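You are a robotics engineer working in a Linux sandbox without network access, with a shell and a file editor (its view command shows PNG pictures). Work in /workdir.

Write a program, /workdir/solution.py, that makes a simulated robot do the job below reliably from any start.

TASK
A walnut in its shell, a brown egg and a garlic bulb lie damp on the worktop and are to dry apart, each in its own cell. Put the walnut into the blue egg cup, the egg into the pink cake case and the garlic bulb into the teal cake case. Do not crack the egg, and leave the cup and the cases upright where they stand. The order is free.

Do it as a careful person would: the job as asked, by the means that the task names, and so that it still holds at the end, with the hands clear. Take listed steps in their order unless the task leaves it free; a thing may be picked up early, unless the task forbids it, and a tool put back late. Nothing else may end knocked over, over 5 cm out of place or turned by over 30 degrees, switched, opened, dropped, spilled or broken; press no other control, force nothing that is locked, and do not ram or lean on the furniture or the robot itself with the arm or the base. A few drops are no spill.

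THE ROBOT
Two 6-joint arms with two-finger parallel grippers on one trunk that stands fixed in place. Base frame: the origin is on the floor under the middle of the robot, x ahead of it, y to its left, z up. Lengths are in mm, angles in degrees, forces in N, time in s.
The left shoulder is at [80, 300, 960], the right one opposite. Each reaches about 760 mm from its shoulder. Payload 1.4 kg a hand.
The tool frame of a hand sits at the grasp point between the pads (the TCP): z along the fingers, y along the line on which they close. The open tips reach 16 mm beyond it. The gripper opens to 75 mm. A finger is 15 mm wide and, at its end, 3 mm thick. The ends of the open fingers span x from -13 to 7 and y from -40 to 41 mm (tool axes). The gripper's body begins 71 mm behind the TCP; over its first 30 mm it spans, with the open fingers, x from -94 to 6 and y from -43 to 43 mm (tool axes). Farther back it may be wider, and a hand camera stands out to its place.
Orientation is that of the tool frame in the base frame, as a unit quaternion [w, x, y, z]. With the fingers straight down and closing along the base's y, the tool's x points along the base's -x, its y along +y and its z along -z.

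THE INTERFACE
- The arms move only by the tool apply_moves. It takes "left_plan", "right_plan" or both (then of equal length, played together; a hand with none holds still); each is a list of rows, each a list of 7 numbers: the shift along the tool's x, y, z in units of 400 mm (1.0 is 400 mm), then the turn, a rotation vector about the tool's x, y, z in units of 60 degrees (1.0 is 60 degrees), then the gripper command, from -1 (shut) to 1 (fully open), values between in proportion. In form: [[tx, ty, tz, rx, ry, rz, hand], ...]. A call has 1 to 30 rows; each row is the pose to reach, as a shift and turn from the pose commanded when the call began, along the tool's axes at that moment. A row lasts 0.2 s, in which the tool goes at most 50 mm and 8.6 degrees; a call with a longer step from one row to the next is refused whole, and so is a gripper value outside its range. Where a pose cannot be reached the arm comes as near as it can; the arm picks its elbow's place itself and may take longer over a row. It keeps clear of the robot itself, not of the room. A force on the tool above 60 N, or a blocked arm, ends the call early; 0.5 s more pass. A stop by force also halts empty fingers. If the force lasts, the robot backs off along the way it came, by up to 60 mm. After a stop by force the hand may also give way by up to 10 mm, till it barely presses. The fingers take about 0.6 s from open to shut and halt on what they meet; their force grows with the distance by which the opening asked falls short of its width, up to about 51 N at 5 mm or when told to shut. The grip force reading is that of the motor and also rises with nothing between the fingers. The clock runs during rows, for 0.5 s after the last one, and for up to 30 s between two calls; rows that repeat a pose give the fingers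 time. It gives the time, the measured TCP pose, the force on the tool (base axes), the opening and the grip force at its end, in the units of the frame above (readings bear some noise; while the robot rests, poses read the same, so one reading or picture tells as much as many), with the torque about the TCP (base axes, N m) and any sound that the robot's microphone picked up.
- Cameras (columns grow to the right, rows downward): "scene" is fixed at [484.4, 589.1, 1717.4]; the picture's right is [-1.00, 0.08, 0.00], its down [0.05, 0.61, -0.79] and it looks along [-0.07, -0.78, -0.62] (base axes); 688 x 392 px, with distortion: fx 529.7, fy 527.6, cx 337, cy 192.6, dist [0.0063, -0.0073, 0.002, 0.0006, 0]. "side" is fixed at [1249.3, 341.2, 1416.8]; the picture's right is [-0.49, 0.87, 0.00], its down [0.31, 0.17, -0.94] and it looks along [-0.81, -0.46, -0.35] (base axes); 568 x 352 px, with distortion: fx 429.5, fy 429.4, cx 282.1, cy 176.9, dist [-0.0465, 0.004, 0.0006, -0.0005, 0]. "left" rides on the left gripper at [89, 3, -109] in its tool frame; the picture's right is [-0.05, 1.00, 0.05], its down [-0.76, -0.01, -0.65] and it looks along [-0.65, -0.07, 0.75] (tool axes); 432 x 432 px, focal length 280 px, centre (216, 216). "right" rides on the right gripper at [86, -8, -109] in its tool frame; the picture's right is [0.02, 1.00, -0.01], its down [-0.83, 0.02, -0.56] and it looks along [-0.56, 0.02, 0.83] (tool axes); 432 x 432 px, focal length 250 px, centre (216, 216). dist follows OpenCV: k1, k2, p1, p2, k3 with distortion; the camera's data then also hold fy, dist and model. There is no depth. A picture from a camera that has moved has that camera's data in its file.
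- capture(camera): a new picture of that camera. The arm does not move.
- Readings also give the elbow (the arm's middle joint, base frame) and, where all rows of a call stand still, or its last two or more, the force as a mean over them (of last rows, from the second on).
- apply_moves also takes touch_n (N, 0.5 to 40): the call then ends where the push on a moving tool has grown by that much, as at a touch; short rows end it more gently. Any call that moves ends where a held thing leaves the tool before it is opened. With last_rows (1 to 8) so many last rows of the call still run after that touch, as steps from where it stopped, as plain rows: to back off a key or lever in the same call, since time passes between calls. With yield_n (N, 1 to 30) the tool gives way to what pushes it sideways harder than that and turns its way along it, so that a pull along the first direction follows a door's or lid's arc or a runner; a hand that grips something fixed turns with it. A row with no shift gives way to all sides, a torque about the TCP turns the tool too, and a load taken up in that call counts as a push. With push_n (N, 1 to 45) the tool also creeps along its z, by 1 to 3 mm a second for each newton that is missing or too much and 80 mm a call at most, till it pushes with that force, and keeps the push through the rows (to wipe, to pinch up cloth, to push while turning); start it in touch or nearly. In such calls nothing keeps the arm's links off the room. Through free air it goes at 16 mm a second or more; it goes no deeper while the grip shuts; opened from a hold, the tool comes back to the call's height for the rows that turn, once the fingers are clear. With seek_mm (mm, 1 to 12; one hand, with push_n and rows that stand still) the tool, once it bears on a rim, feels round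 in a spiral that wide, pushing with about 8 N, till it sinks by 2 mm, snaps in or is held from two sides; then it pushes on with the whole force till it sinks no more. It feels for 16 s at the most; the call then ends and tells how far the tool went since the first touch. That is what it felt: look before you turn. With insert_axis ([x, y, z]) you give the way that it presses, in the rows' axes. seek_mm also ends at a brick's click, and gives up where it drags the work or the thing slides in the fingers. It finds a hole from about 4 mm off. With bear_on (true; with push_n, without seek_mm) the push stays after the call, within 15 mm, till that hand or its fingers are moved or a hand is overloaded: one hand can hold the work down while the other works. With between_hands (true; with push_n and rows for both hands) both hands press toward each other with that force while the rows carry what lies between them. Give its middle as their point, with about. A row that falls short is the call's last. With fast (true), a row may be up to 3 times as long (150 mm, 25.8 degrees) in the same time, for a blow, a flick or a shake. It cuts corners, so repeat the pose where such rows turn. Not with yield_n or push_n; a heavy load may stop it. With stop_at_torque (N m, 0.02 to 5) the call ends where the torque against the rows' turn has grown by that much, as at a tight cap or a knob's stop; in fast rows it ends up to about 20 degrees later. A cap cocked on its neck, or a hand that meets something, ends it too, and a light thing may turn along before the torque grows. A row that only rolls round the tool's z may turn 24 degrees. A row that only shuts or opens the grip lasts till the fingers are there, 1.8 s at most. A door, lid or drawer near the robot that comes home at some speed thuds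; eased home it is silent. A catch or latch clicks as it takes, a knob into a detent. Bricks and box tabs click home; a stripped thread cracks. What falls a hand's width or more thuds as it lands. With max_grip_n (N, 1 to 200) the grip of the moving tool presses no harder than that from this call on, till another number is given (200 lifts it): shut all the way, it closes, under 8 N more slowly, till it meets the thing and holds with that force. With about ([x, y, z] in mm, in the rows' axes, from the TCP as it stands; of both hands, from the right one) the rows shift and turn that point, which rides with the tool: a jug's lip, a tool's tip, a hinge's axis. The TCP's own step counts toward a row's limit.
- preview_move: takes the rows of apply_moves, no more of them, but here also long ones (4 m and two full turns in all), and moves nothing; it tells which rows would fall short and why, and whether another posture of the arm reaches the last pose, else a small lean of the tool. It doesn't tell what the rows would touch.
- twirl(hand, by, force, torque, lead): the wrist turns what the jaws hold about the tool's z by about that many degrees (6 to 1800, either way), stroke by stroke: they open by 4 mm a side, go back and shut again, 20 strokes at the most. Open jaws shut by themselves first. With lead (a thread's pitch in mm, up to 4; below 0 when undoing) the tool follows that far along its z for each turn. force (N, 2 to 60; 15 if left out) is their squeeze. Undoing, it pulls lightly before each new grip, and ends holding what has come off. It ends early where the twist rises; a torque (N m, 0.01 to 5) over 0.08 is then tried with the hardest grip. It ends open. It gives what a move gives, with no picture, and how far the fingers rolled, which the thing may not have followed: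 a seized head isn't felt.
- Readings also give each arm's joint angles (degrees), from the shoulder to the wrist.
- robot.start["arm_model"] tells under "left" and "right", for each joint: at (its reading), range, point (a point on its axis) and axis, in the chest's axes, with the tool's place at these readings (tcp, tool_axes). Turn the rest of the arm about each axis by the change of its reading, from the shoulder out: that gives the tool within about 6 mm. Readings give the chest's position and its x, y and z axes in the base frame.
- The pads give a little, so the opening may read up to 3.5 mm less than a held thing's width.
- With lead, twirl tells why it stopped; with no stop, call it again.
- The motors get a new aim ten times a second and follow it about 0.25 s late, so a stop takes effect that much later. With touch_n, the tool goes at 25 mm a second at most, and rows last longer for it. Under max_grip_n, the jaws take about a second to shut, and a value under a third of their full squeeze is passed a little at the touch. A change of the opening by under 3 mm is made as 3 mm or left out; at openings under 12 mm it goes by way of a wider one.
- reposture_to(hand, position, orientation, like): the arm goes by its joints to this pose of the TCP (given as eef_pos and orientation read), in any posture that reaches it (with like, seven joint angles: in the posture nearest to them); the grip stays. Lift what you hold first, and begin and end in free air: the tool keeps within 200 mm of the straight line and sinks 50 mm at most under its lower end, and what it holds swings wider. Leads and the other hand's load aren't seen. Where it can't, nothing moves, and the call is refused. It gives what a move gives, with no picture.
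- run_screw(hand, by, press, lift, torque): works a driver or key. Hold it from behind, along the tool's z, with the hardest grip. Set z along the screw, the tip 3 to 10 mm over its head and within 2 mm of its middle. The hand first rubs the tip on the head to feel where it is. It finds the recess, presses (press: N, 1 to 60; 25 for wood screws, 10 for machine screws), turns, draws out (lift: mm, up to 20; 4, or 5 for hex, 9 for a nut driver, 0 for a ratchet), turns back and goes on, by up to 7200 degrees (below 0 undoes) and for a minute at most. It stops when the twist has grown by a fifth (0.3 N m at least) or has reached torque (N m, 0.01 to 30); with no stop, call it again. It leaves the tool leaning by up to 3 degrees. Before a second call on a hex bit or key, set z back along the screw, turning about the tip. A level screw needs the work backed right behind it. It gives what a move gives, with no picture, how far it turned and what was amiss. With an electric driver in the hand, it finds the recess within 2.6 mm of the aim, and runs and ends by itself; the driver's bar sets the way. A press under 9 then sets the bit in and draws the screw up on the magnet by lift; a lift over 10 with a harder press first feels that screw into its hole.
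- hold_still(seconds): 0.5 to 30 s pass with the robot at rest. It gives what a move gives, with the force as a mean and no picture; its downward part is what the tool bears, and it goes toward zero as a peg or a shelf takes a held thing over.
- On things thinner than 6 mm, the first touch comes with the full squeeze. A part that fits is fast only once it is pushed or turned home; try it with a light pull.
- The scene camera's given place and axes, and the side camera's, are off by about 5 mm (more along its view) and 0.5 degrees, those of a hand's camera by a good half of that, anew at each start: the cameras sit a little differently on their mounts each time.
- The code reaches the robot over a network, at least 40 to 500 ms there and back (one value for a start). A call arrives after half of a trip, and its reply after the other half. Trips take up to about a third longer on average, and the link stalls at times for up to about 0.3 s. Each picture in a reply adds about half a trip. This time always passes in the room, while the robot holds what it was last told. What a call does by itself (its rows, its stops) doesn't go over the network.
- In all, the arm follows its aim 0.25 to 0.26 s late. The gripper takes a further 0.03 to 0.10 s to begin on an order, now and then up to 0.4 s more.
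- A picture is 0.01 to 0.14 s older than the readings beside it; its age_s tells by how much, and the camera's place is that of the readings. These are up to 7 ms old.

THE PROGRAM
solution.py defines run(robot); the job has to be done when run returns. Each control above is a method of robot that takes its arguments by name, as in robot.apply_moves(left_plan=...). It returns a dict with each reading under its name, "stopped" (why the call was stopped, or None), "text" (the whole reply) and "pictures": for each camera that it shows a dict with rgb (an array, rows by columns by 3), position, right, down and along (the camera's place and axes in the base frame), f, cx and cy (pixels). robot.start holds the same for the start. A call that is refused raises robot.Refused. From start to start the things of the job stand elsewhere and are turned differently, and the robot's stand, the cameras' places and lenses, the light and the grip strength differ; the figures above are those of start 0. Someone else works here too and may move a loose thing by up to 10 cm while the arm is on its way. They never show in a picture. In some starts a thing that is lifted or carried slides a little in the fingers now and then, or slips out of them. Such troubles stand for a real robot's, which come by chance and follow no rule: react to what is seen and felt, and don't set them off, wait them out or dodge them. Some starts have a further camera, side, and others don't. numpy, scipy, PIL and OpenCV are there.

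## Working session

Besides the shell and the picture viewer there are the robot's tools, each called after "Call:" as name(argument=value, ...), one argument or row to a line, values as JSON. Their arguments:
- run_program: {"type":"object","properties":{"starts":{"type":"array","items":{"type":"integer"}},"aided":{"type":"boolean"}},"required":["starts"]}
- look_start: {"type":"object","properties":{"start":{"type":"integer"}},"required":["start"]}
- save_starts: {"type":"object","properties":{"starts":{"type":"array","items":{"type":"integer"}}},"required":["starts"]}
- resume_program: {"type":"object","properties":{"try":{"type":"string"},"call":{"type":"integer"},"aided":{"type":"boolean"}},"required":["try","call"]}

Start 0 reads:
time: 0.0
left_eef_pos: [305.3, 299.7, 884.3]
left_orientation: [0.0, 0.004, 1.0, 0.003]
left_ft_force: [-0.1, -0.9, 1.0]
left_torque: [-0.04, 0.0, 0.05]
left_gripper_width: 75.0
left_gripper_force: 0.1
left_joint angles: [0.3, 8.0, 0.0, 118.4, 53.6, 90.3, -0.2]
left_elbow: [116.9, 299.9, 1220.9]
right_eef_pos: [306.1, -299.8, 884.2]
right_orientation: [0.002, -0.005, 1.0, -0.003]
right_ft_force: [-0.6, 0.7, -0.4]
right_torque: [0.03, -0.02, 0.01]
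right_gripper_width: 75.0
right_gripper_force: 0.0
right_joint angles: [0.3, 7.9, 0.0, 118.4, 53.4, 90.3, -0.3]
right_elbow: [116.0, -300.0, 1221.0]
chest position: [-0.0, 0.1, 960.0]
chest axes: [[1.0, 0.0, 0.0], [0.0, 1.0, 0.0], [0.0, 0.0, 1.0]]
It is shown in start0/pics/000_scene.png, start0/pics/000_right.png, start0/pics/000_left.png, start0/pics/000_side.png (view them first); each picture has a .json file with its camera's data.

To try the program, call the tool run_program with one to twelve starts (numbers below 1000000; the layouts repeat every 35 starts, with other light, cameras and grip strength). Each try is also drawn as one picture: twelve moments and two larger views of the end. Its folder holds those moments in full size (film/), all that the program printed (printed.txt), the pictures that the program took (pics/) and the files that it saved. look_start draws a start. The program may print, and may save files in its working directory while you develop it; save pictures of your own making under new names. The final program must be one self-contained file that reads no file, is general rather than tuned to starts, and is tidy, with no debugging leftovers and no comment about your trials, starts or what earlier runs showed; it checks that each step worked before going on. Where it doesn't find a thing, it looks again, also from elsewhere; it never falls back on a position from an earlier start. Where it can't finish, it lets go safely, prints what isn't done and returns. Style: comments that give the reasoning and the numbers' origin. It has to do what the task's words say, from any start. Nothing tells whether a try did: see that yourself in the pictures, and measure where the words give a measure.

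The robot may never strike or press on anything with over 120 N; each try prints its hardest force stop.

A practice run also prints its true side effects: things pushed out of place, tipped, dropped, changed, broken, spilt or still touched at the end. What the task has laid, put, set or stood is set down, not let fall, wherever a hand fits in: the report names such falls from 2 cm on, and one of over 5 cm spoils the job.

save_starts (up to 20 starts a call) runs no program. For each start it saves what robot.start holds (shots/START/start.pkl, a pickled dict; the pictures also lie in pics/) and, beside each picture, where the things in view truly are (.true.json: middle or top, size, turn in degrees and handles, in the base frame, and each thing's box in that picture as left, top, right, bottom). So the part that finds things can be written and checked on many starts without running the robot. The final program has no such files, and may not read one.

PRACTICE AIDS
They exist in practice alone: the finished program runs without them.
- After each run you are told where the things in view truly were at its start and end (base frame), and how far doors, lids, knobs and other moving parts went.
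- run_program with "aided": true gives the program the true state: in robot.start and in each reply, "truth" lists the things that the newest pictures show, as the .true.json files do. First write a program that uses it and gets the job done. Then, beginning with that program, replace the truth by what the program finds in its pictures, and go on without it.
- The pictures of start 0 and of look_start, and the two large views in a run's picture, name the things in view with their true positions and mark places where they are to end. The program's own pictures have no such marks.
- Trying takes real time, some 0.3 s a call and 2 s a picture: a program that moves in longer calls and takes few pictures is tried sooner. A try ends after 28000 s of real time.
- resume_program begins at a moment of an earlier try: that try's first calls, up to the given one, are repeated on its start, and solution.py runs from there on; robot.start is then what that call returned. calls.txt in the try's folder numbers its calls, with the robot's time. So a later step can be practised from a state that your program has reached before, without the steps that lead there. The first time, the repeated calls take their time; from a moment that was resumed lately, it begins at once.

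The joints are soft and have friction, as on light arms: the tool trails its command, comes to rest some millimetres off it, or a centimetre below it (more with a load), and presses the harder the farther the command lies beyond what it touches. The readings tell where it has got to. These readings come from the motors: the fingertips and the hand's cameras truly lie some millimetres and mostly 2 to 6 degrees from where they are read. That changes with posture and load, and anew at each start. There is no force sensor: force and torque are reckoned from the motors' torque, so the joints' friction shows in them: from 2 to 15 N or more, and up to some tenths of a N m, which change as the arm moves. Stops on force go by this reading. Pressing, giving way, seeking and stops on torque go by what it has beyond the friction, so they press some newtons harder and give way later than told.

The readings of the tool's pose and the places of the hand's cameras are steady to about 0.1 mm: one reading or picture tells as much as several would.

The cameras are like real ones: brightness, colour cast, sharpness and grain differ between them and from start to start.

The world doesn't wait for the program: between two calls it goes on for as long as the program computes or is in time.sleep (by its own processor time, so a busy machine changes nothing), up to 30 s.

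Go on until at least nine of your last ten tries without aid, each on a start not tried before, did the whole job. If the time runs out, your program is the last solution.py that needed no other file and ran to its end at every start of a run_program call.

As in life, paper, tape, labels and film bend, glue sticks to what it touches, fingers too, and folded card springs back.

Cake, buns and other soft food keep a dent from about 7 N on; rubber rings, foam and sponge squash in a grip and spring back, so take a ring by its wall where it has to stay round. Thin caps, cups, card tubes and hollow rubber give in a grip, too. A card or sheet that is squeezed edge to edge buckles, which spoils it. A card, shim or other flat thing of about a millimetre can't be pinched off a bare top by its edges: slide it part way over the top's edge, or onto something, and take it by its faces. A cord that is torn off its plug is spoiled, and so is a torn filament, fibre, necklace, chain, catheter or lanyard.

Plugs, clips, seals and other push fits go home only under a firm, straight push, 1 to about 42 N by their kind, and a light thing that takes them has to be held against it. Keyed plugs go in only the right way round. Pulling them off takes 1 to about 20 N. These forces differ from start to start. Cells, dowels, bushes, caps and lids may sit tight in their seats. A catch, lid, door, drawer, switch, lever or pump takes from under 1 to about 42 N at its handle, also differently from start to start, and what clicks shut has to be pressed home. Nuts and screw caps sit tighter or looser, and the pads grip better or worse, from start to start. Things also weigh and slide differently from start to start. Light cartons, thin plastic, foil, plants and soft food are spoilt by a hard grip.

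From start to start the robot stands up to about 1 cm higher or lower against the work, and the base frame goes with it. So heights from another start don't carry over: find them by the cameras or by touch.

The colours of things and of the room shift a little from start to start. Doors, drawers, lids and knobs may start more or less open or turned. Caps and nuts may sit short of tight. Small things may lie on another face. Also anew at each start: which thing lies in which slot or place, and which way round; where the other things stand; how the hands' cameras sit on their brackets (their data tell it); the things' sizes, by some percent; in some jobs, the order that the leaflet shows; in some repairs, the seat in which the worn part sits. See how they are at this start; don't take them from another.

```bash
cd /workdir; ls -laR . | head -50; cat start0/pics/*.json; nproc; python3 -c "import cv2,scipy,numpy,sys;print(cv2.__version__,scipy.__version__,numpy.__version__,sys.version)"
```

```text
.:
total 16
drwxr-xr-x  4 agent agent 4096 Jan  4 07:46 .
drwxr-xr-x 22 root  root  4096 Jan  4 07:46 ..
drwxr-xr-x  2 agent agent 4096 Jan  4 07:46 pics
drwxr-xr-x  3 agent agent 4096 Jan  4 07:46 start0

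./pics:
total 8
drwxr-xr-x 2 agent agent 4096 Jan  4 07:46 .
drwxr-xr-x 4 agent agent 4096 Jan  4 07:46 ..

./start0:
total 12
drwxr-xr-x 3 agent agent 4096 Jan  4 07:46 .
drwxr-xr-x 4 agent agent 4096 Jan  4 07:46 ..
drwxr-xr-x 2 agent agent 4096 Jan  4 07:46 pics

./start0/pics:
total 1124
drwxr-xr-x 2 agent agent   4096 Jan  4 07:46 .
drwxr-xr-x 3 agent agent   4096 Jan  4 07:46 ..
-rw-r--r-- 1 agent agent    197 Jan  1  1970 000_left.json
-rw-r--r-- 1 agent agent 238618 Jan  1  1970 000_left.png
-rw-r--r-- 1 agent agent    196 Jan  1  1970 000_right.json
-rw-r--r-- 1 agent agent 225589 Jan  1  1970 000_right.png
-rw-r--r-- 1 agent agent    273 Jan  1  1970 000_scene.json
-rw-r--r-- 1 agent agent 355792 Jan  1  1970 000_scene.png
-rw-r--r-- 1 agent agent    273 Jan  1  1970 000_side.json
-rw-r--r-- 1 agent agent 298536 Jan  1  1970 000_side.png
{"position": [216.1, 302.7, 994.1], "right": [0.0628, 0.9971, -0.0445], "down": [0.7558, -0.0184, 0.6545], "along": [0.6518, -0.0746, -0.7547], "f": 279.6, "cx": 216.0, "cy": 216.0, "age_s": 0.053}{"position": [220.1, -308.3, 993.4], "right": [-0.0337, 0.9994, 0.0046], "down": [0.8289, 0.0253, 0.5589], "along": [0.5585, 0.0227, -0.8292], "f": 249.5, "cx": 216.0, "cy": 216.0, "age_s": 0.028}{"position": [484.4, 589.1, 1717.4], "right": [-0.9965, 0.0831, 0.0], "down": [0.0513, 0.6149, -0.7869], "along": [-0.0654, -0.7842, -0.6171], "f": 529.7, "cx": 337.0, "cy": 192.6, "fy": 527.6, "dist": [0.0063, -0.0073, 0.002, 0.0006, 0], "model": "radial", "age_s": 0.084}{"position": [1249.3, 341.2, 1416.8], "right": [-0.4934, 0.8698, 0.0], "down": [0.3061, 0.1737, -0.936], "along": [-0.8142, -0.4618, -0.352], "f": 429.5, "cx": 282.1, "cy": 176.9, "fy": 429.4, "dist": [-0.0465, 0.004, 0.0006, -0.0005, 0], "model": "radial", "age_s": 0.093}2
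4.12.0 1.16.1 2.3.5 3.13.15 (main, Aug  5 2026, 12:25:43) [GCC 15.3.0]
```

View /workdir/start0/pics/000_scene.png

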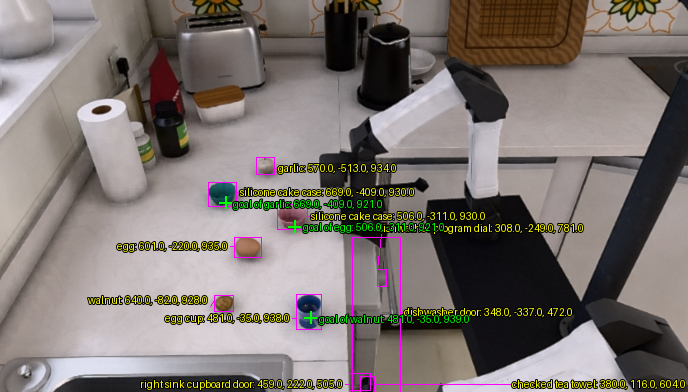

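View /workdir/start0/pics/000_right.png

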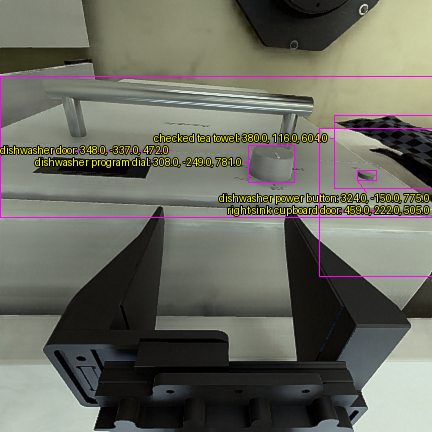

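View /workdir/start0/pics/000_left.png

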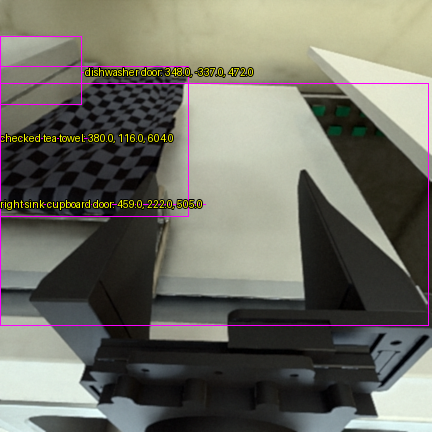

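View /workdir/start0/pics/000_side.png

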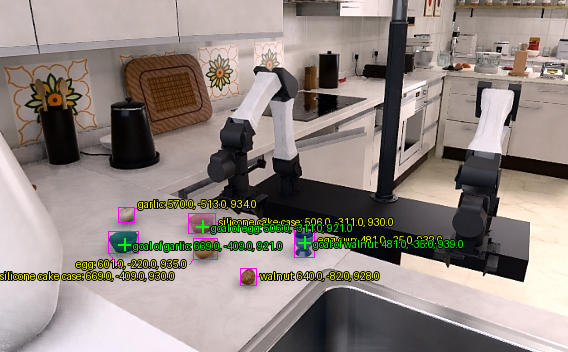

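Call:
save_starts(
  starts=[0,1,2,3,4,5,6,7,8,9,10,11,12,13,14,15,16,17,18,19],
)

```text
shots/0: start.pkl, pics/000_scene.true.json, pics/000_right.true.json, pics/000_left.true.json, pics/000_side.true.json
shots/1: start.pkl, pics/000_scene.true.json, pics/000_right.true.json, pics/000_left.true.json, pics/000_side.true.json
shots/2: start.pkl, pics/000_scene.true.json, pics/000_right.true.json, pics/000_left.true.json, pics/000_side.true.json
shots/3: start.pkl, pics/000_scene.true.json, pics/000_right.true.json, pics/000_left.true.json, pics/000_side.true.json
shots/4: start.pkl, pics/000_scene.true.json, pics/000_right.true.json, pics/000_left.true.json, pics/000_side.true.json
shots/5: start.pkl, pics/000_scene.true.json, pics/000_right.true.json, pics/000_left.true.json, pics/000_side.true.json
shots/6: start.pkl, pics/000_scene.true.json, pics/000_right.true.json, pics/000_left.true.json, pics/000_side.true.json
shots/7: start.pkl, pics/000_scene.true.json, pics/000_right.true.json, pics/000_left.true.json, pics/000_side.true.json
shots/8: start.pkl, pics/000_scene.true.json, pics/000_right.true.json, pics/000_left.true.json, pics/000_side.true.json
shots/9: start.pkl, pics/000_scene.true.json, pics/000_right.true.json, pics/000_left.true.json, pics/000_side.true.json
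shots/10: start.pkl, pics/000_scene.true.json, pics/000_right.true.json, pics/000_left.true.json, pics/000_side.true.json
shots/11: start.pkl, pics/000_scene.true.json, pics/000_right.true.json, pics/000_left.true.json, pics/000_side.true.json
shots/12: start.pkl, pics/000_scene.true.json, pics/000_right.true.json, pics/000_left.true.json, pics/000_side.true.json
shots/13: start.pkl, pics/000_scene.true.json, pics/000_right.true.json, pics/000_left.true.json, pics/000_side.true.json
shots/14: start.pkl, pics/000_scene.true.json, pics/000_right.true.json, pics/000_left.true.json, pics/000_side.true.json
shots/15: start.pkl, pics/000_scene.true.json, pics/000_right.true.json, pics/000_left.true.json, pics/000_side.true.json
shots/16: start.pkl, pics/000_scene.true.json, pics/000_right.true.json, pics/000_left.true.json, pics/000_side.true.json
shots/17: start.pkl, pics/000_scene.true.json, pics/000_right.true.json, pics/000_left.true.json, pics/000_side.true.json
shots/18: start.pkl, pics/000_scene.true.json, pics/000_right.true.json, pics/000_left.true.json, pics/000_side.true.json
shots/19: start.pkl, pics/000_scene.true.json, pics/000_right.true.json, pics/000_left.true.json, pics/000_side.true.json
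```

```bash
cd /workdir; ls shots/0 shots/0/pics; cat shots/0/pics/000_scene.true.json; python3 -c "
import pickle
d=pickle.load(open('shots/0/start.pkl','rb'))
for k,v in d.items():
    if k=='pictures':
        for c,p in v.items(): print(c,{a:(b if a!='rgb' else b.shape) for a,b in p.items()})
    else: print(k,v)
"
```

```text
shots/0:
pics
start.pkl

shots/0/pics:
000_left.json
000_left.png
000_left.true.json
000_right.json
000_right.png
000_right.true.json
000_scene.json
000_scene.png
000_scene.true.json
000_side.json
000_side.png
000_side.true.json
{"time_s": 0.0, "things": [{"name": "walnut", "centre": [640.0, -82.0, 928.0], "size": [34.0, 28.0, 28.0], "yaw": -165.0, "tilt": 0, "foot_top_z": [914.0, 942.0], "box": [214, 295, 233, 311]}, {"name": "egg cup", "centre": [481.0, -35.0, 938.0], "size": [47.0, 47.0, 47.0], "yaw": -4.0, "tilt": 0, "foot_top_z": [914.0, 961.0], "box": [296, 294, 321, 329]}, {"name": "egg", "centre": [601.0, -220.0, 935.0], "size": [55.0, 42.0, 41.0], "yaw": 159.0, "tilt": 0, "foot_top_z": [914.0, 955.0], "box": [234, 237, 261, 257]}, {"name": "silicone cake case", "centre": [506.0, -311.0, 930.0], "size": [65.0, 65.0, 31.0], "yaw": 67.0, "tilt": 0, "foot_top_z": [914.0, 945.0], "box": [277, 204, 307, 229]}, {"name": "garlic", "centre": [570.0, -513.0, 934.0], "size": [43.0, 41.0, 39.0], "yaw": 40.0, "tilt": 0, "foot_top_z": [914.0, 954.0], "box": [256, 157, 274, 174]}, {"name": "silicone cake case", "centre": [669.0, -409.0, 930.0], "size": [65.0, 65.0, 31.0], "yaw": -39.0, "tilt": 0, "foot_top_z": [914.0, 945.0], "box": [208, 182, 236, 206]}, {"name": "dishwasher program dial", "centre": [308.0, -249.0, 781.0], "handles": [[305.0, -249.0, 781.0]], "moves": "turns", "axis": [1.0, -0.07, 0.0], "pivot": [319.0, -250.0, 781.0], "now": 0.0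, "shut_open": [0.0, 240.0], "box": [377, 269, 386, 286]}, {"name": "dishwasher power button", "centre": [324.0, -150.0, 775.0], "handles": [[322.0, -150.0, 775.0]], "moves": "slides", "axis": [1.0, -0.07, 0.0], "now": -0.0, "shut_open": [0.0, 2.0]}, {"name": "checked tea towel", "centre": [380.0, 116.0, 604.0], "corners": [[384.0, 13.0, 719.0], [398.0, 212.0, 704.0], [384.0, 222.0, 530.0], [366.0, 12.0, 714.0]], "top_z": 787.0, "own_corners": [[389.0, 212.0, 358.0], [380.0, 20.0, 350.0], [379.0, 11.0, 534.0], [394.0, 209.0, 532.0]], "lies_open": 0.04, "box": [360, 376, 374, 393]}, {"name": "right sink cupboard door", "centre": [459.0, 222.0, 505.0], "handles": [[461.0, 367.0, 837.0]], "moves": "turns", "axis": [0.0, 0.0, 1.0], "pivot": [432.0, -37.0, 166.0], "now": 0.0, "shut_open": [0.0, 80.0], "box": [349, 373, 370, 390]}, {"name": "dishwasher door", "centre": [348.0, -337.0, 472.0], "handles": [[267.0, -331.0, 689.0]], "moves": "turns", "axis": [-0.07, -1.0, 0.0], "pivot": [343.0, -337.0, 112.0], "now": -0.0, "shut_open": [0.0, 88.0], "box": [352, 237, 400, 393]}]}stopped None
text time: 0.0
left_eef_pos: [305.3, 299.7, 884.3]
left_orientation: [0.0, 0.004, 1.0, 0.003]
left_ft_force: [-0.1, -0.9, 1.0]
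left_torque: [-0.04, 0.0, 0.05]
left_gripper_width: 75.0
left_gripper_force: 0.1
left_joint angles: [0.3, 8.0, 0.0, 118.4, 53.6, 90.3, -0.2]
left_elbow: [116.9, 299.9, 1220.9]
right_eef_pos: [306.1, -299.8, 884.2]
right_orientation: [0.002, -0.005, 1.0, -0.003]
right_ft_force: [-0.6, 0.7, -0.4]
right_torque: [0.03, -0.02, 0.01]
right_gripper_width: 75.0
right_gripper_force: 0.0
right_joint angles: [0.3, 7.9, 0.0, 118.4, 53.4, 90.3, -0.3]
right_elbow: [116.0, -300.0, 1221.0]
chest position: [-0.0, 0.1, 960.0]
chest axes: [[1.0, 0.0, 0.0], [0.0, 1.0, 0.0], [0.0, 0.0, 1.0]]
time 0.0
left_eef_pos [305.3, 299.7, 884.3]
left_orientation [0.0, 0.004, 1.0, 0.003]
left_ft_force [-0.1, -0.9, 1.0]
left_torque [-0.04, 0.0, 0.05]
left_gripper_width 75.0
left_gripper_force 0.1
left_joint angles [0.3, 8.0, 0.0, 118.4, 53.6, 90.3, -0.2]
left_elbow [116.9, 299.9, 1220.9]
right_eef_pos [306.1, -299.8, 884.2]
right_orientation [0.002, -0.005, 1.0, -0.003]
right_ft_force [-0.6, 0.7, -0.4]
right_torque [0.03, -0.02, 0.01]
right_gripper_width 75.0
right_gripper_force 0.0
right_joint angles [0.3, 7.9, 0.0, 118.4, 53.4, 90.3, -0.3]
right_elbow [116.0, -300.0, 1221.0]
chest position [-0.0, 0.1, 960.0]
chest axes [[1.0, 0.0, 0.0], [0.0, 1.0, 0.0], [0.0, 0.0, 1.0]]
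scene {'position': array([ 484.4,  589.1, 1717.4]), 'right': array([-0.9965,  0.0831,  0.    ]), 'down': array([ 0.0513,  0.6149, -0.7869]), 'along': array([-0.0654, -0.7842, -0.6171]), 'f': 529.7, 'cx': 337.0, 'cy': 192.6, 'fy': 527.6, 'dist': array([ 0.0063, -0.0073,  0.002 ,  0.0006,  0.    ]), 'model': 'radial', 'age_s': 0.084, 'rgb': (392, 688, 3)}
right {'position': array([ 220.1, -308.3,  993.4]), 'right': array([-0.0337,  0.9994,  0.0046]), 'down': array([0.8289, 0.0253, 0.5589]), 'along': array([ 0.5585,  0.0227, -0.8292]), 'f': 249.5, 'cx': 216.0, 'cy': 216.0, 'age_s': 0.028, 'rgb': (432, 432, 3)}
left {'position': array([216.1, 302.7, 994.1]), 'right': array([ 0.0628,  0.9971, -0.0445]), 'down': array([ 0.7558, -0.0184,  0.6545]), 'along': array([ 0.6518, -0.0746, -0.7547]), 'f': 279.6, 'cx': 216.0, 'cy': 216.0, 'age_s': 0.053, 'rgb': (432, 432, 3)}
side {'position': array([1249.3,  341.2, 1416.8]), 'right': array([-0.4934,  0.8698,  0.    ]), 'down': array([ 0.3061,  0.1737, -0.936 ]), 'along': array([-0.8142, -0.4618, -0.352 ]), 'f': 429.5, 'cx': 282.1, 'cy': 176.9, 'fy': 429.4, 'dist': array([-0.0465,  0.004 ,  0.0006, -0.0005,  0.    ]), 'model': 'radial', 'age_s': 0.093, 'rgb': (352, 568, 3)}
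arm_model {'left': {'at': [0.34, 7.95, 0.0, 118.42, 53.64, 90.33, -0.18], 'range': [[-148.0, 173.0], [-88.0, 118.0], [0.0, 0.0], [2.0, 175.0], [-88.0, 88.0], [2.0, 178.0], [-118.0, 118.0]], 'point': [[60.0, 300.0, -40.9], [80.0, 299.9, 0.0], [80.0, 299.9, 0.0], [116.5, 299.6, 261.5], [349.4, 298.3, 164.5], [388.9, 298.1, 90.5], [349.3, 298.5, 55.2]], 'axis': [[0.0, 0.0, -1.0], [0.0059, 1.0, 0.0], [0.0, 0.0, 0.0], [0.0059, 1.0, 0.0], [0.0059, 1.0, 0.0], [1.0, -0.0059, -0.0003], [0.0002, -0.0058, 1.0]], 'slides': [False, False, False, False, False, False, False], 'tcp': [305.3, 299.7, -75.8], 'tool_axes': [[-1.0, 0.009, 0.0003], [0.009, 0.9999, 0.0058], [-0.0002, 0.0058, -1.0]]}, 'right': {'at': [0.31, 7.92, 0.0, 118.45, 53.43, 90.31, -0.32], 'range': [[-148.0, 173.0], [-88.0, 118.0], [0.0, 0.0], [2.0, 175.0], [-88.0, 88.0], [2.0, 178.0], [-118.0, 118.0]], 'point': [[60.0, -300.0, -40.9], [80.0, -299.9, 0.0], [80.0, -299.9, 0.0], [116.4, -299.7, 261.5], [349.2, -298.4, 164.5], [389.0, -298.2, 90.7], [349.6, -298.6, 55.2]], 'axis': [[0.0, 0.0, 1.0], [-0.0053, 1.0, 0.0], [0.0, 0.0, 0.0], [-0.0053, 1.0, 0.0], [-0.0053, 1.0, 0.0], [-1.0, -0.0053, -0.0035], [0.0035, -0.0053, -1.0]], 'slides': [False, False, False, False, False, False, False], 'tcp': [306.1, -299.8, -75.9], 'tool_axes': [[-0.9999, -0.011, -0.0035], [-0.011, 0.9999, -0.0054], [0.0035, -0.0053, -1.0]]}}
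```

Call:
save_starts(
  starts=[20,21,22,23,24,25,26,27,28,29,30,31,32,33,34,35,36,37,38,39],
)

```text
shots/20: start.pkl, pics/000_scene.true.json, pics/000_right.true.json, pics/000_left.true.json, pics/000_side.true.json
shots/21: start.pkl, pics/000_scene.true.json, pics/000_right.true.json, pics/000_left.true.json, pics/000_side.true.json
shots/22: start.pkl, pics/000_scene.true.json, pics/000_right.true.json, pics/000_left.true.json, pics/000_side.true.json
shots/23: start.pkl, pics/000_scene.true.json, pics/000_right.true.json, pics/000_left.true.json, pics/000_side.true.json
shots/24: start.pkl, pics/000_scene.true.json, pics/000_right.true.json, pics/000_left.true.json, pics/000_side.true.json
shots/25: start.pkl, pics/000_scene.true.json, pics/000_right.true.json, pics/000_left.true.json, pics/000_side.true.json
shots/26: start.pkl, pics/000_scene.true.json, pics/000_right.true.json, pics/000_left.true.json, pics/000_side.true.json
shots/27: start.pkl, pics/000_scene.true.json, pics/000_right.true.json, pics/000_left.true.json, pics/000_side.true.json
shots/28: start.pkl, pics/000_scene.true.json, pics/000_right.true.json, pics/000_left.true.json, pics/000_side.true.json
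shots/29: start.pkl, pics/000_scene.true.json, pics/000_right.true.json, pics/000_left.true.json, pics/000_side.true.json
shots/30: start.pkl, pics/000_scene.true.json, pics/000_right.true.json, pics/000_left.true.json, pics/000_side.true.json
shots/31: start.pkl, pics/000_scene.true.json, pics/000_right.true.json, pics/000_left.true.json, pics/000_side.true.json
shots/32: start.pkl, pics/000_scene.true.json, pics/000_right.true.json, pics/000_left.true.json, pics/000_side.true.json
shots/33: start.pkl, pics/000_scene.true.json, pics/000_right.true.json, pics/000_left.true.json, pics/000_side.true.json
shots/34: start.pkl, pics/000_scene.true.json, pics/000_right.true.json, pics/000_left.true.json, pics/000_side.true.json
shots/35: start.pkl, pics/000_scene.true.json, pics/000_right.true.json, pics/000_left.true.json, pics/000_side.true.json
shots/36: start.pkl, pics/000_scene.true.json, pics/000_right.true.json, pics/000_left.true.json, pics/000_side.true.json
shots/37: start.pkl, pics/000_scene.true.json, pics/000_right.true.json, pics/000_left.true.json, pics/000_side.true.json
shots/38: start.pkl, pics/000_scene.true.json, pics/000_right.true.json, pics/000_left.true.json, pics/000_side.true.json
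shots/39: start.pkl, pics/000_scene.true.json, pics/000_right.true.json, pics/000_left.true.json, pics/000_side.true.json
```

```bash
cd /workdir; cat > summ.py <<'E'
import pickle,json,glob,os,sys
import numpy as np
from PIL import Image
S=sorted(int(os.path.basename(p)) for p in glob.glob('shots/*'))
for s in S:
    d=pickle.load(open(f'shots/{s}/start.pkl','rb'))
    t=json.load(open(f'shots/{s}/pics/000_scene.true.json'))['things']
    p=d['pictures']['scene']
    print(s,list(d['pictures']),p['position'],np.round(p['along'],2),p['rgb'].shape,p['f'],d['left_eef_pos'],d['right_eef_pos'],d['chest position'])
    for x in t:
        if 'size' in x: print('    ',x['name'],x['centre'],x['size'],x['yaw'],x['tilt'],x.get('foot_top_z'))
E
python3 summ.py | head -190
```

```text
0 ['scene', 'right', 'left', 'side'] [ 484.4  589.1 1717.4] [-0.07 -0.78 -0.62] (392, 688, 3) 529.7 [305.3, 299.7, 884.3] [306.1, -299.8, 884.2] [-0.0, 0.1, 960.0]
     walnut [640.0, -82.0, 928.0] [34.0, 28.0, 28.0] -165.0 0 [914.0, 942.0]
     egg cup [481.0, -35.0, 938.0] [47.0, 47.0, 47.0] -4.0 0 [914.0, 961.0]
     egg [601.0, -220.0, 935.0] [55.0, 42.0, 41.0] 159.0 0 [914.0, 955.0]
     silicone cake case [506.0, -311.0, 930.0] [65.0, 65.0, 31.0] 67.0 0 [914.0, 945.0]
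     garlic [570.0, -513.0, 934.0] [43.0, 41.0, 39.0] 40.0 0 [914.0, 954.0]
     silicone cake case [669.0, -409.0, 930.0] [65.0, 65.0, 31.0] -39.0 0 [914.0, 945.0]
1 ['scene', 'right', 'left', 'side'] [ 488.7  561.8 1743.5] [-0.04 -0.8  -0.6 ] (392, 688, 3) 535.0 [305.1, 300.5, 884.6] [306.3, -299.0, 884.6] [-0.0, -0.0, 959.9]
     walnut [569.0, -223.0, 928.0] [33.0, 27.0, 27.0] 37.0 0 [914.0, 942.0]
     egg cup [523.0, -120.0, 937.0] [45.0, 45.0, 46.0] 52.0 0 [914.0, 960.0]
     egg [699.0, -250.0, 934.0] [53.0, 41.0, 39.0] -54.0 0 [914.0, 954.0]
     silicone cake case [447.0, -221.0, 929.0] [62.0, 62.0, 29.0] -178.0 0 [914.0, 944.0]
     garlic [529.0, -350.0, 933.0] [42.0, 40.0, 38.0] 134.0 0 [914.0, 952.0]
     silicone cake case [545.0, -525.0, 929.0] [62.0, 62.0, 29.0] 161.0 0 [914.0, 944.0]
2 ['scene', 'right', 'left', 'side'] [ 687.4  694.4 1542.6] [-0.26 -0.83 -0.5 ] (392, 688, 3) 545.7 [499.1, 302.4, 892.3] [300.7, -246.0, 884.0] [-0.0, 0.1, 960.2]
     walnut [630.0, -57.0, 923.0] [32.0, 27.0, 27.0] 133.0 0 [909.0, 936.0]
     egg cup [562.0, 90.0, 932.0] [45.0, 45.0, 45.0] -149.0 0 [909.0, 955.0]
     egg [597.0, -162.0, 930.0] [55.0, 42.0, 41.0] -159.0 0 [909.0, 950.0]
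     silicone cake case [411.0, -131.0, 925.0] [64.0, 64.0, 30.0] 107.0 0 [909.0, 940.0]
     garlic [542.0, -346.0, 929.0] [43.0, 41.0, 39.0] -128.0 0 [909.0, 948.0]
     silicone cake case [670.0, -327.0, 925.0] [64.0, 64.0, 30.0] 157.0 0 [909.0, 940.0]
3 ['scene', 'right', 'left', 'side'] [  77.3 -562.1 1586.5] [ 0.49  0.56 -0.67] (392, 688, 3) 408.0 [396.0, 297.3, 884.1] [305.8, -302.1, 884.0] [0.1, -0.1, 960.0]
     walnut [663.0, -84.0, 933.0] [33.0, 28.0, 27.0] 22.0 0 [919.0, 947.0]
     egg cup [571.0, 69.0, 942.0] [46.0, 46.0, 46.0] -84.0 0 [919.0, 965.0]
     egg [738.0, -74.0, 940.0] [56.0, 43.0, 42.0] 165.0 0 [919.0, 961.0]
     silicone cake case [589.0, -139.0, 935.0] [66.0, 66.0, 31.0] -88.0 0 [919.0, 950.0]
     garlic [570.0, -283.0, 939.0] [44.0, 42.0, 40.0] 102.0 0 [919.0, 959.0]
     silicone cake case [764.0, -196.0, 935.0] [66.0, 66.0, 31.0] 178.0 0 [919.0, 950.0]
4 ['scene', 'right', 'left', 'side'] [ 624.   611.6 1736.1] [-0.14 -0.69 -0.71] (392, 688, 3) 535.0 [306.5, 302.6, 885.5] [307.0, -301.4, 884.5] [-0.1, -0.0, 959.8]
     walnut [707.0, 113.0, 933.0] [34.0, 29.0, 28.0] 135.0 0 [919.0, 947.0]
     egg cup [536.0, 103.0, 943.0] [47.0, 47.0, 48.0] -88.0 0 [919.0, 967.0]
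     egg [621.0, -58.0, 940.0] [56.0, 43.0, 42.0] -8.0 0 [919.0, 961.0]
     silicone cake case [538.0, -90.0, 934.0] [66.0, 66.0, 31.0] 7.0 0 [919.0, 950.0]
     garlic [604.0, -220.0, 939.0] [44.0, 42.0, 40.0] 94.0 0 [919.0, 959.0]
     silicone cake case [748.0, -182.0, 934.0] [66.0, 66.0, 31.0] -153.0 0 [919.0, 950.0]
     kettle base [327.0, -728.0, 930.0] [179.0, 179.0, 23.0] -99.0 0 [919.0, 942.0]
5 ['scene', 'right', 'left', 'side'] [ -77.1 -366.3 1745.1] [ 0.54  0.29 -0.79] (392, 688, 3) 454.3 [305.2, 301.3, 1032.7] [237.1, -463.1, 1034.4] [0.2, -0.1, 959.9]
     walnut [611.0, -19.0, 923.0] [32.0, 27.0, 27.0] 134.0 0 [910.0, 937.0]
     egg cup [444.0, 55.0, 932.0] [45.0, 45.0, 45.0] 24.0 0 [910.0, 955.0]
     egg [702.0, -180.0, 930.0] [53.0, 41.0, 40.0] 10.0 0 [910.0, 949.0]
     silicone cake case [475.0, -105.0, 925.0] [63.0, 63.0, 29.0] 153.0 0 [910.0, 939.0]
     garlic [512.0, -378.0, 929.0] [42.0, 40.0, 38.0] -10.0 0 [910.0, 948.0]
     silicone cake case [663.0, -341.0, 925.0] [63.0, 63.0, 29.0] -161.0 0 [910.0, 939.0]
     kettle base [172.0, -728.0, 921.0] [179.0, 179.0, 23.0] -105.0 0 [910.0, 933.0]
     kettle [164.0, -758.0, 1024.0] [219.0, 156.0, 196.0] -105.0 0 [926.0, 1122.0]
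6 ['scene', 'right', 'left', 'side'] [ 256.4  541.2 1682.8] [ 0.24 -0.65 -0.72] (392, 688, 3) 335.4 [397.2, 301.9, 885.0] [306.6, -296.9, 884.4] [-0.0, 0.1, 959.9]
     walnut [714.0, -90.0, 919.0] [33.0, 28.0, 28.0] -178.0 0 [905.0, 932.0]
     egg cup [556.0, -50.0, 928.0] [46.0, 46.0, 46.0] -149.0 0 [905.0, 951.0]
     egg [676.0, -218.0, 925.0] [55.0, 42.0, 41.0] -60.0 0 [905.0, 945.0]
     silicone cake case [530.0, -205.0, 920.0] [64.0, 64.0, 30.0] -163.0 0 [905.0, 935.0]
     garlic [489.0, -382.0, 924.0] [43.0, 41.0, 39.0] -24.0 0 [905.0, 944.0]
     silicone cake case [617.0, -525.0, 920.0] [64.0, 64.0, 30.0] 74.0 0 [905.0, 935.0]
7 ['scene', 'right', 'left', 'side'] [  65.4 -311.1 1777.5] [ 0.48  0.38 -0.79] (392, 688, 3) 535.0 [306.1, 300.2, 884.8] [305.9, -299.9, 884.4] [-0.0, -0.1, 960.1]
     walnut [581.0, 111.0, 930.0] [35.0, 29.0, 29.0] -12.0 0 [916.0, 945.0]
     egg cup [438.0, 58.0, 940.0] [48.0, 48.0, 49.0] 141.0 0 [916.0, 964.0]
     egg [620.0, -90.0, 936.0] [54.0, 41.0, 40.0] -67.0 0 [916.0, 956.0]
     silicone cake case [494.0, -131.0, 930.0] [63.0, 63.0, 30.0] 68.0 0 [916.0, 945.0]
     garlic [571.0, -300.0, 935.0] [42.0, 40.0, 38.0] 69.0 0 [916.0, 954.0]
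     silicone cake case [704.0, -180.0, 930.0] [63.0, 63.0, 30.0] -133.0 0 [916.0, 945.0]
     kettle base [274.0, -728.0, 927.0] [179.0, 179.0, 23.0] -99.0 0 [916.0, 939.0]
8 ['scene', 'right', 'left', 'side'] [ 586.1  500.3 1793.1] [-0.15 -0.64 -0.75] (392, 688, 3) 524.5 [305.8, 299.9, 884.7] [309.2, -300.5, 885.1] [-0.1, -0.1, 959.9]
     walnut [510.0, 111.0, 928.0] [34.0, 29.0, 29.0] 127.0 0 [913.0, 942.0]
     egg cup [519.0, 12.0, 937.0] [47.0, 47.0, 48.0] -159.0 0 [913.0, 961.0]
     egg [496.0, -171.0, 934.0] [55.0, 42.0, 41.0] 172.0 0 [913.0, 954.0]
     silicone cake case [490.0, -86.0, 928.0] [65.0, 65.0, 30.0] 33.0 0 [913.0, 944.0]
     garlic [485.0, -283.0, 933.0] [43.0, 41.0, 39.0] -82.0 0 [913.0, 952.0]
     silicone cake case [687.0, -374.0, 928.0] [65.0, 65.0, 30.0] -52.0 0 [913.0, 944.0]
9 ['scene', 'right', 'left', 'side'] [ 438.7  626.5 1836.1] [ 0.01 -0.64 -0.76] (392, 688, 3) 535.0 [238.2, 461.5, 1034.2] [306.3, -300.3, 884.3] [0.0, -0.1, 959.9]
     walnut [449.0, 108.0, 921.0] [33.0, 28.0, 28.0] -80.0 0 [907.0, 935.0]
     egg cup [543.0, 191.0, 930.0] [46.0, 46.0, 46.0] 21.0 0 [907.0, 953.0]
     egg [665.0, -51.0, 928.0] [56.0, 43.0, 41.0] -119.0 0 [907.0, 948.0]
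     silicone cake case [453.0, -44.0, 922.0] [65.0, 65.0, 31.0] -51.0 0 [907.0, 938.0]
     garlic [549.0, -262.0, 927.0] [44.0, 41.0, 40.0] 160.0 0 [907.0, 947.0]
     silicone cake case [751.0, -183.0, 922.0] [65.0, 65.0, 31.0] 141.0 0 [907.0, 938.0]
     kettle base [285.0, -695.0, 918.0] [179.0, 179.0, 23.0] -96.0 0 [907.0, 930.0]
     kettle [282.0, -727.0, 1021.0] [219.0, 156.0, 196.0] -96.0 0 [923.0, 1119.0]
10 ['scene', 'right', 'left', 'side'] [ 599.2 -610.1 1806.5] [ 0.01  0.51 -0.86] (392, 688, 3) 498.9 [396.7, 299.6, 885.4] [398.0, -299.6, 884.3] [0.1, -0.0, 959.8]
     walnut [572.0, 11.0, 920.0] [33.0, 28.0, 28.0] -145.0 0 [906.0, 934.0]
     egg cup [572.0, -88.0, 930.0] [46.0, 46.0, 46.0] -37.0 0 [906.0, 953.0]
     egg [789.0, -188.0, 926.0] [53.0, 41.0, 40.0] 29.0 0 [906.0, 946.0]
     silicone cake case [569.0, -175.0, 921.0] [63.0, 63.0, 30.0] 169.0 0 [906.0, 936.0]
     garlic [524.0, -325.0, 926.0] [42.0, 40.0, 38.0] 121.0 0 [906.0, 945.0]
     silicone cake case [814.0, -367.0, 921.0] [63.0, 63.0, 30.0] -123.0 0 [906.0, 936.0]
11 ['scene', 'right', 'left', 'side'] [1121.1 -235.9 1569. ] [-0.8   0.12 -0.59] (392, 688, 3) 529.7 [398.4, 303.0, 885.6] [307.1, -298.1, 884.5] [0.1, -0.2, 959.9]
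     walnut [622.0, 46.0, 919.0] [34.0, 28.0, 28.0] -164.0 0 [905.0, 933.0]
     egg cup [457.0, -32.0, 929.0] [47.0, 47.0, 47.0] 49.0 0 [905.0, 952.0]
     egg [594.0, -138.0, 925.0] [55.0, 42.0, 41.0] -107.0 0 [905.0, 946.0]
     silicone cake case [518.0, -229.0, 920.0] [65.0, 65.0, 30.0] 130.0 0 [905.0, 935.0]
     garlic [426.0, -315.0, 925.0] [43.0, 41.0, 39.0] -66.0 0 [905.0, 944.0]
     silicone cake case [560.0, -348.0, 920.0] [65.0, 65.0, 30.0] 59.0 0 [905.0, 935.0]
12 ['scene', 'right', 'left', 'side'] [ 354.2  428.1 1847.7] [ 0.1  -0.68 -0.73] (392, 688, 3) 514.7 [305.1, 300.2, 884.5] [299.7, -246.5, 884.4] [-0.0, -0.0, 959.7]
     walnut [540.0, -26.0, 914.0] [33.0, 28.0, 28.0] -51.0 0 [901.0, 928.0]
     egg cup [564.0, -215.0, 924.0] [46.0, 46.0, 46.0] -28.0 0 [901.0, 947.0]
     egg [648.0, -190.0, 921.0] [54.0, 41.0, 40.0] -28.0 0 [901.0, 941.0]
     silicone cake case [482.0, -251.0, 916.0] [64.0, 64.0, 30.0] 88.0 0 [901.0, 931.0]
     garlic [587.0, -438.0, 920.0] [42.0, 40.0, 39.0] -86.0 0 [901.0, 939.0]
     silicone cake case [587.0, -573.0, 916.0] [64.0, 64.0, 30.0] -62.0 0 [901.0, 931.0]
13 ['scene', 'right', 'left', 'side'] [ 878.2  378.3 1749.7] [-0.47 -0.51 -0.72] (392, 688, 3) 535.0 [302.0, 300.1, 887.8] [302.3, -300.6, 884.2] [-0.0, 0.1, 960.0]
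     walnut [649.0, -74.0, 918.0] [33.0, 28.0, 28.0] 26.0 0 [903.0, 932.0]
     egg cup [512.0, 87.0, 927.0] [46.0, 46.0, 47.0] -130.0 0 [903.0, 950.0]
     egg [710.0, -234.0, 924.0] [54.0, 41.0, 40.0] -8.0 0 [903.0, 944.0]
     silicone cake case [479.0, -279.0, 918.0] [63.0, 63.0, 30.0] 11.0 0 [903.0, 933.0]
     garlic [551.0, -242.0, 923.0] [42.0, 40.0, 38.0] 83.0 0 [903.0, 942.0]
     silicone cake case [566.0, -370.0, 918.0] [63.0, 63.0, 30.0] 41.0 0 [903.0, 933.0]
14 ['scene', 'right', 'left', 'side'] [ 753.5  887.4 1810. ] [-0.24 -0.79 -0.56] (392, 688, 3) 529.7 [398.2, 301.6, 884.5] [305.3, -297.9, 884.0] [-0.1, -0.1, 959.8]
     walnut [734.0, -60.0, 915.0] [34.0, 28.0, 28.0] 146.0 0 [901.0, 929.0]
     egg cup [481.0, 7.0, 924.0] [47.0, 47.0, 47.0] -173.0 0 [901.0, 948.0]
     egg [530.0, -312.0, 920.0] [53.0, 40.0, 39.0] -65.0 0 [901.0, 940.0]
     silicone cake case [515.0, -148.0, 915.0] [62.0, 62.0, 29.0] 30.0 0 [901.0, 930.0]
     garlic [546.0, -459.0, 919.0] [41.0, 39.0, 38.0] -23.0 0 [901.0, 938.0]
     silicone cake case [686.0, -423.0, 915.0] [62.0, 62.0, 29.0] -94.0 0 [901.0, 930.0]
15 ['scene', 'right', 'left', 'side'] [ 570.4 -612.5 1787.2] [-0.08  0.53 -0.85] (392, 688, 3) 422.4 [302.4, 299.6, 891.2] [292.7, -378.2, 884.3] [0.0, 0.2, 960.2]
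     walnut [551.0, 48.0, 933.0] [32.0, 27.0, 27.0] 3.0 0 [919.0, 946.0]
     egg cup [484.0, -23.0, 942.0] [45.0, 45.0, 45.0] 9.0 0 [919.0, 964.0]
     egg [698.0, -132.0, 940.0] [54.0, 42.0, 40.0] 33.0 0 [919.0, 960.0]
     silicone cake case [504.0, -184.0, 934.0] [64.0, 64.0, 30.0] -114.0 0 [919.0, 950.0]
     garlic [403.0, -224.0, 939.0] [43.0, 41.0, 39.0] 177.0 0 [919.0, 958.0]
     silicone cake case [698.0, -357.0, 934.0] [64.0, 64.0, 30.0] -59.0 0 [919.0, 950.0]
     kettle base [204.0, -764.0, 931.0] [179.0, 179.0, 23.0] -102.0 0 [919.0, 942.0]
     kettle [197.0, -795.0, 1033.0] [219.0, 156.0, 196.0] -102.0 0 [935.0, 1131.0]
16 ['scene', 'right', 'left', 'side'] [ 818.9  527.2 1727.1] [-0.26 -0.67 -0.7 ] (392, 688, 3) 535.0 [396.9, 298.5, 885.4] [397.3, -299.5, 884.3] [-0.0, 0.1, 959.9]
     walnut [796.0, -49.0, 915.0] [32.0, 27.0, 27.0] 3.0 0 [901.0, 929.0]
     egg cup [736.0, 15.0, 924.0] [45.0, 45.0, 45.0] 175.0 0 [901.0, 947.0]
     egg [716.0, -125.0, 921.0] [53.0, 41.0, 40.0] -41.0 0 [901.0, 941.0]
     silicone cake case [538.0, -129.0, 916.0] [63.0, 63.0, 29.0] -150.0 0 [901.0, 931.0]
     garlic [586.0, -316.0, 920.0] [42.0, 40.0, 38.0] -136.0 0 [901.0, 940.0]
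     silicone cake case [789.0, -308.0, 916.0] [63.0, 63.0, 29.0] 178.0 0 [901.0, 931.0]
17 ['scene', 'right', 'left', 'side'] [ 502.3  853.6 1611.3] [-0.03 -0.77 -0.64] (392, 688, 3) 529.7 [301.5, 243.3, 885.6] [396.2, -300.5, 884.1] [-0.1, 0.1, 959.9]
     walnut [625.0, 263.0, 923.0] [32.0, 27.0, 27.0] 125.0 0 [910.0, 937.0]
     egg cup [501.0, 369.0, 932.0] [45.0, 45.0, 45.0] -56.0 0 [910.0, 955.0]
     egg [689.0, 299.0, 930.0] [55.0, 42.0, 41.0] -164.0 0 [910.0, 951.0]
     silicone cake case [560.0, 209.0, 925.0] [65.0, 65.0, 31.0] 68.0 0 [910.0, 940.0]
     garlic [674.0, 18.0, 930.0] [43.0, 41.0, 39.0] 154.0 0 [910.0, 949.0]
     silicone cake case [658.0, 158.0, 925.0] [65.0, 65.0, 31.0] 110.0 0 [910.0, 940.0]
18 ['scene', 'right', 'left', 'side'] [ 956.2  470.8 1542.6] [-0.61 -0.58 -0.55] (392, 688, 3) 562.2 [305.9, 300.1, 884.8] [306.6, -303.1, 884.6] [-0.1, -0.0, 959.9]
     walnut [515.0, 138.0, 924.0] [32.0, 27.0, 27.0] 40.0 0 [910.0, 937.0]
     egg cup [431.0, 103.0, 933.0] [45.0, 45.0, 45.0] 166.0 0 [910.0, 955.0]
     egg [660.0, -119.0, 930.0] [54.0, 41.0, 40.0] -13.0 0 [910.0, 950.0]
     silicone cake case [452.0, -35.0, 925.0] [64.0, 64.0, 30.0] 32.0 0 [910.0, 940.0]
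     garlic [568.0, -128.0, 929.0] [43.0, 40.0, 39.0] -126.0 0 [910.0, 949.0]
     silicone cake case [560.0, -299.0, 925.0] [64.0, 64.0, 30.0] 41.0 0 [910.0, 940.0]
     kettle base [249.0, -726.0, 921.0] [179.0, 179.0, 23.0] -100.0 0 [910.0, 933.0]
19 ['scene', 'right', 'left', 'side'] [ 781.1  590.  1618.4] [-0.38 -0.71 -0.59] (392, 688, 3) 551.2 [305.7, 298.0, 885.6] [307.5, -302.1, 884.8] [0.1, -0.0, 960.0]
     walnut [641.0, -22.0, 923.0] [34.0, 29.0, 29.0] -63.0 0 [908.0, 937.0]
     egg cup [530.0, 121.0, 932.0] [48.0, 48.0, 48.0] -24.0 0 [908.0, 956.0]
     egg [683.0, -176.0, 929.0] [55.0, 42.0, 41.0] -35.0 0 [908.0, 949.0]
     silicone cake case [483.0, -178.0, 923.0] [64.0, 64.0, 30.0] -137.0 0 [908.0, 939.0]
     garlic [479.0, -303.0, 928.0] [43.0, 41.0, 39.0] 125.0 0 [908.0, 947.0]
     silicone cake case [600.0, -359.0, 923.0] [64.0, 64.0, 30.0] 110.0 0 [908.0, 939.0]
20 ['scene', 'right', 'left', 'side'] [ 727.6  672.3 1562.2] [-0.24 -0.83 -0.51] (392, 688, 3) 529.7 [396.9, 297.8, 884.8] [305.6, -302.2, 884.2] [-0.1, -0.1, 960.0]
     walnut [703.0, 14.0, 927.0] [33.0, 28.0, 28.0] -125.0 0 [913.0, 940.0]
     egg cup [548.0, 38.0, 936.0] [46.0, 46.0, 47.0] -150.0 0 [913.0, 959.0]
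     egg [673.0, -212.0, 932.0] [53.0, 41.0, 40.0] -64.0 0 [913.0, 952.0]
     silicone cake case [589.0, -344.0, 927.0] [63.0, 63.0, 30.0] 30.0 0 [913.0, 942.0]
     garlic [484.0, -394.0, 932.0] [42.0, 40.0, 38.0] 151.0 0 [913.0, 951.0]
     silicone cake case [767.0, -370.0, 927.0] [63.0, 63.0, 30.0] -14.0 0 [913.0, 942.0]
21 ['scene', 'right', 'left', 'side'] [ 954.6 -547.6 1629.4] [-0.49  0.51 -0.71] (392, 688, 3) 357.2 [497.1, 301.9, 867.7] [302.2, -299.6, 884.0] [0.1, -0.1, 960.0]
     walnut [636.0, 40.0, 917.0] [35.0, 29.0, 29.0] -56.0 0 [902.0, 931.0]
     egg cup [444.0, 24.0, 927.0] [48.0, 48.0, 48.0] 129.0 0 [902.0, 951.0]
     egg [687.0, -163.0, 923.0] [55.0, 42.0, 41.0] 102.0 0 [902.0, 943.0]
     silicone cake case [430.0, -114.0, 918.0] [64.0, 64.0, 30.0] 175.0 0 [902.0, 933.0]
     garlic [464.0, -245.0, 922.0] [43.0, 41.0, 39.0] 42.0 0 [902.0, 941.0]
     silicone cake case [724.0, -294.0, 918.0] [64.0, 64.0, 30.0] 46.0 0 [902.0, 933.0]
     plug [871.0, 228.0, 919.0] [68.0, 68.0, 27.0] -49.0 1 [905.0, 933.0]
22 ['scene', 'right', 'left', 'side'] [  79.4 -460.6 1713.6] [ 0.49  0.47 -0.74] (392, 688, 3) 524.4 [306.9, 301.8, 885.2] [306.9, -302.0, 884.6] [0.2, 0.1, 960.0]
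     walnut [625.0, -60.0, 918.0] [32.0, 27.0, 27.0] 43.0 0 [905.0, 932.0]
     egg cup [459.0, -7.0, 928.0] [45.0, 45.0, 46.0] -132.0 0 [905.0, 950.0]
     egg [727.0, -176.0, 925.0] [54.0, 41.0, 40.0] 83.0 0 [905.0, 945.0]
     silicone cake case [547.0, -112.0, 920.0] [63.0, 63.0, 30.0] -158.0 0 [905.0, 935.0]
     garlic [560.0, -222.0, 924.0] [42.0, 40.0, 38.0] -30.0 0 [905.0, 943.0]
     silicone cake case [634.0, -312.0, 920.0] [63.0, 63.0, 30.0] -13.0 0 [905.0, 935.0]
23 ['scene', 'right', 'left', 'side'] [ 181.3 -470.3 1786.6] [ 0.37  0.38 -0.85] (392, 688, 3) 523.2 [397.9, 299.4, 884.9] [397.9, -300.6, 885.0] [-0.1, 0.0, 960.2]
     walnut [626.0, 22.0, 915.0] [33.0, 28.0, 28.0] 160.0 0 [901.0, 929.0]
     egg cup [506.0, 30.0, 925.0] [46.0, 46.0, 47.0] 159.0 0 [901.0, 948.0]
     egg [765.0, -89.0, 921.0] [53.0, 40.0, 39.0] 89.0 0 [901.0, 941.0]
     silicone cake case [524.0, -101.0, 916.0] [62.0, 62.0, 29.0] 91.0 0 [901.0, 931.0]
     garlic [476.0, -397.0, 920.0] [41.0, 39.0, 38.0] -156.0 0 [901.0, 939.0]
     silicone cake case [767.0, -336.0, 916.0] [62.0, 62.0, 29.0] 88.0 0 [901.0, 931.0]
24 ['scene', 'right', 'left', 'side'] [ -59.9  628.1 1988.6] [ 0.4  -0.52 -0.75] (392, 688, 3) 496.1 [304.8, 302.1, 883.8] [305.4, -297.8, 884.3] [0.0, 0.0, 959.9]
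     walnut [586.0, 102.0, 926.0] [35.0, 29.0, 29.0] -7.0 0 [911.0, 940.0]
     egg cup [443.0, -2.0, 936.0] [48.0, 48.0, 48.0] -77.0 0 [911.0, 960.0]
     egg [672.0, 26.0, 931.0] [53.0, 41.0, 39.0] 1.0 0 [911.0, 951.0]
     silicone cake case [501.0, -87.0, 926.0] [62.0, 62.0, 29.0] 18.0 0 [911.0, 941.0]
     garlic [538.0, -245.0, 930.0] [42.0, 40.0, 38.0] 62.0 0 [911.0, 949.0]
     silicone cake case [663.0, -328.0, 926.0] [62.0, 62.0, 29.0] 4.0 0 [911.0, 941.0]
     kettle base [322.0, -746.0, 923.0] [179.0, 179.0, 23.0] -97.0 0 [911.0, 934.0]
25 ['scene', 'right', 'left', 'side'] [1009.9 -666.5 1505.6] [-0.57  0.59 -0.57] (392, 688, 3) 409.2 [397.2, 299.9, 884.4] [307.6, -300.0, 884.4] [0.0, 0.2, 960.1]
     walnut [616.0, -40.0, 914.0] [33.0, 27.0, 27.0] -26.0 0 [900.0, 928.0]
     egg cup [568.0, 94.0, 923.0] [45.0, 45.0, 46.0] 172.0 0 [900.0, 946.0]
     egg [596.0, -117.0, 921.0] [56.0, 43.0, 41.0] -141.0 0 [900.0, 942.0]Exception ignored on flushing sys.stdout:
BrokenPipeError: [Errno 32] Broken pipe
```

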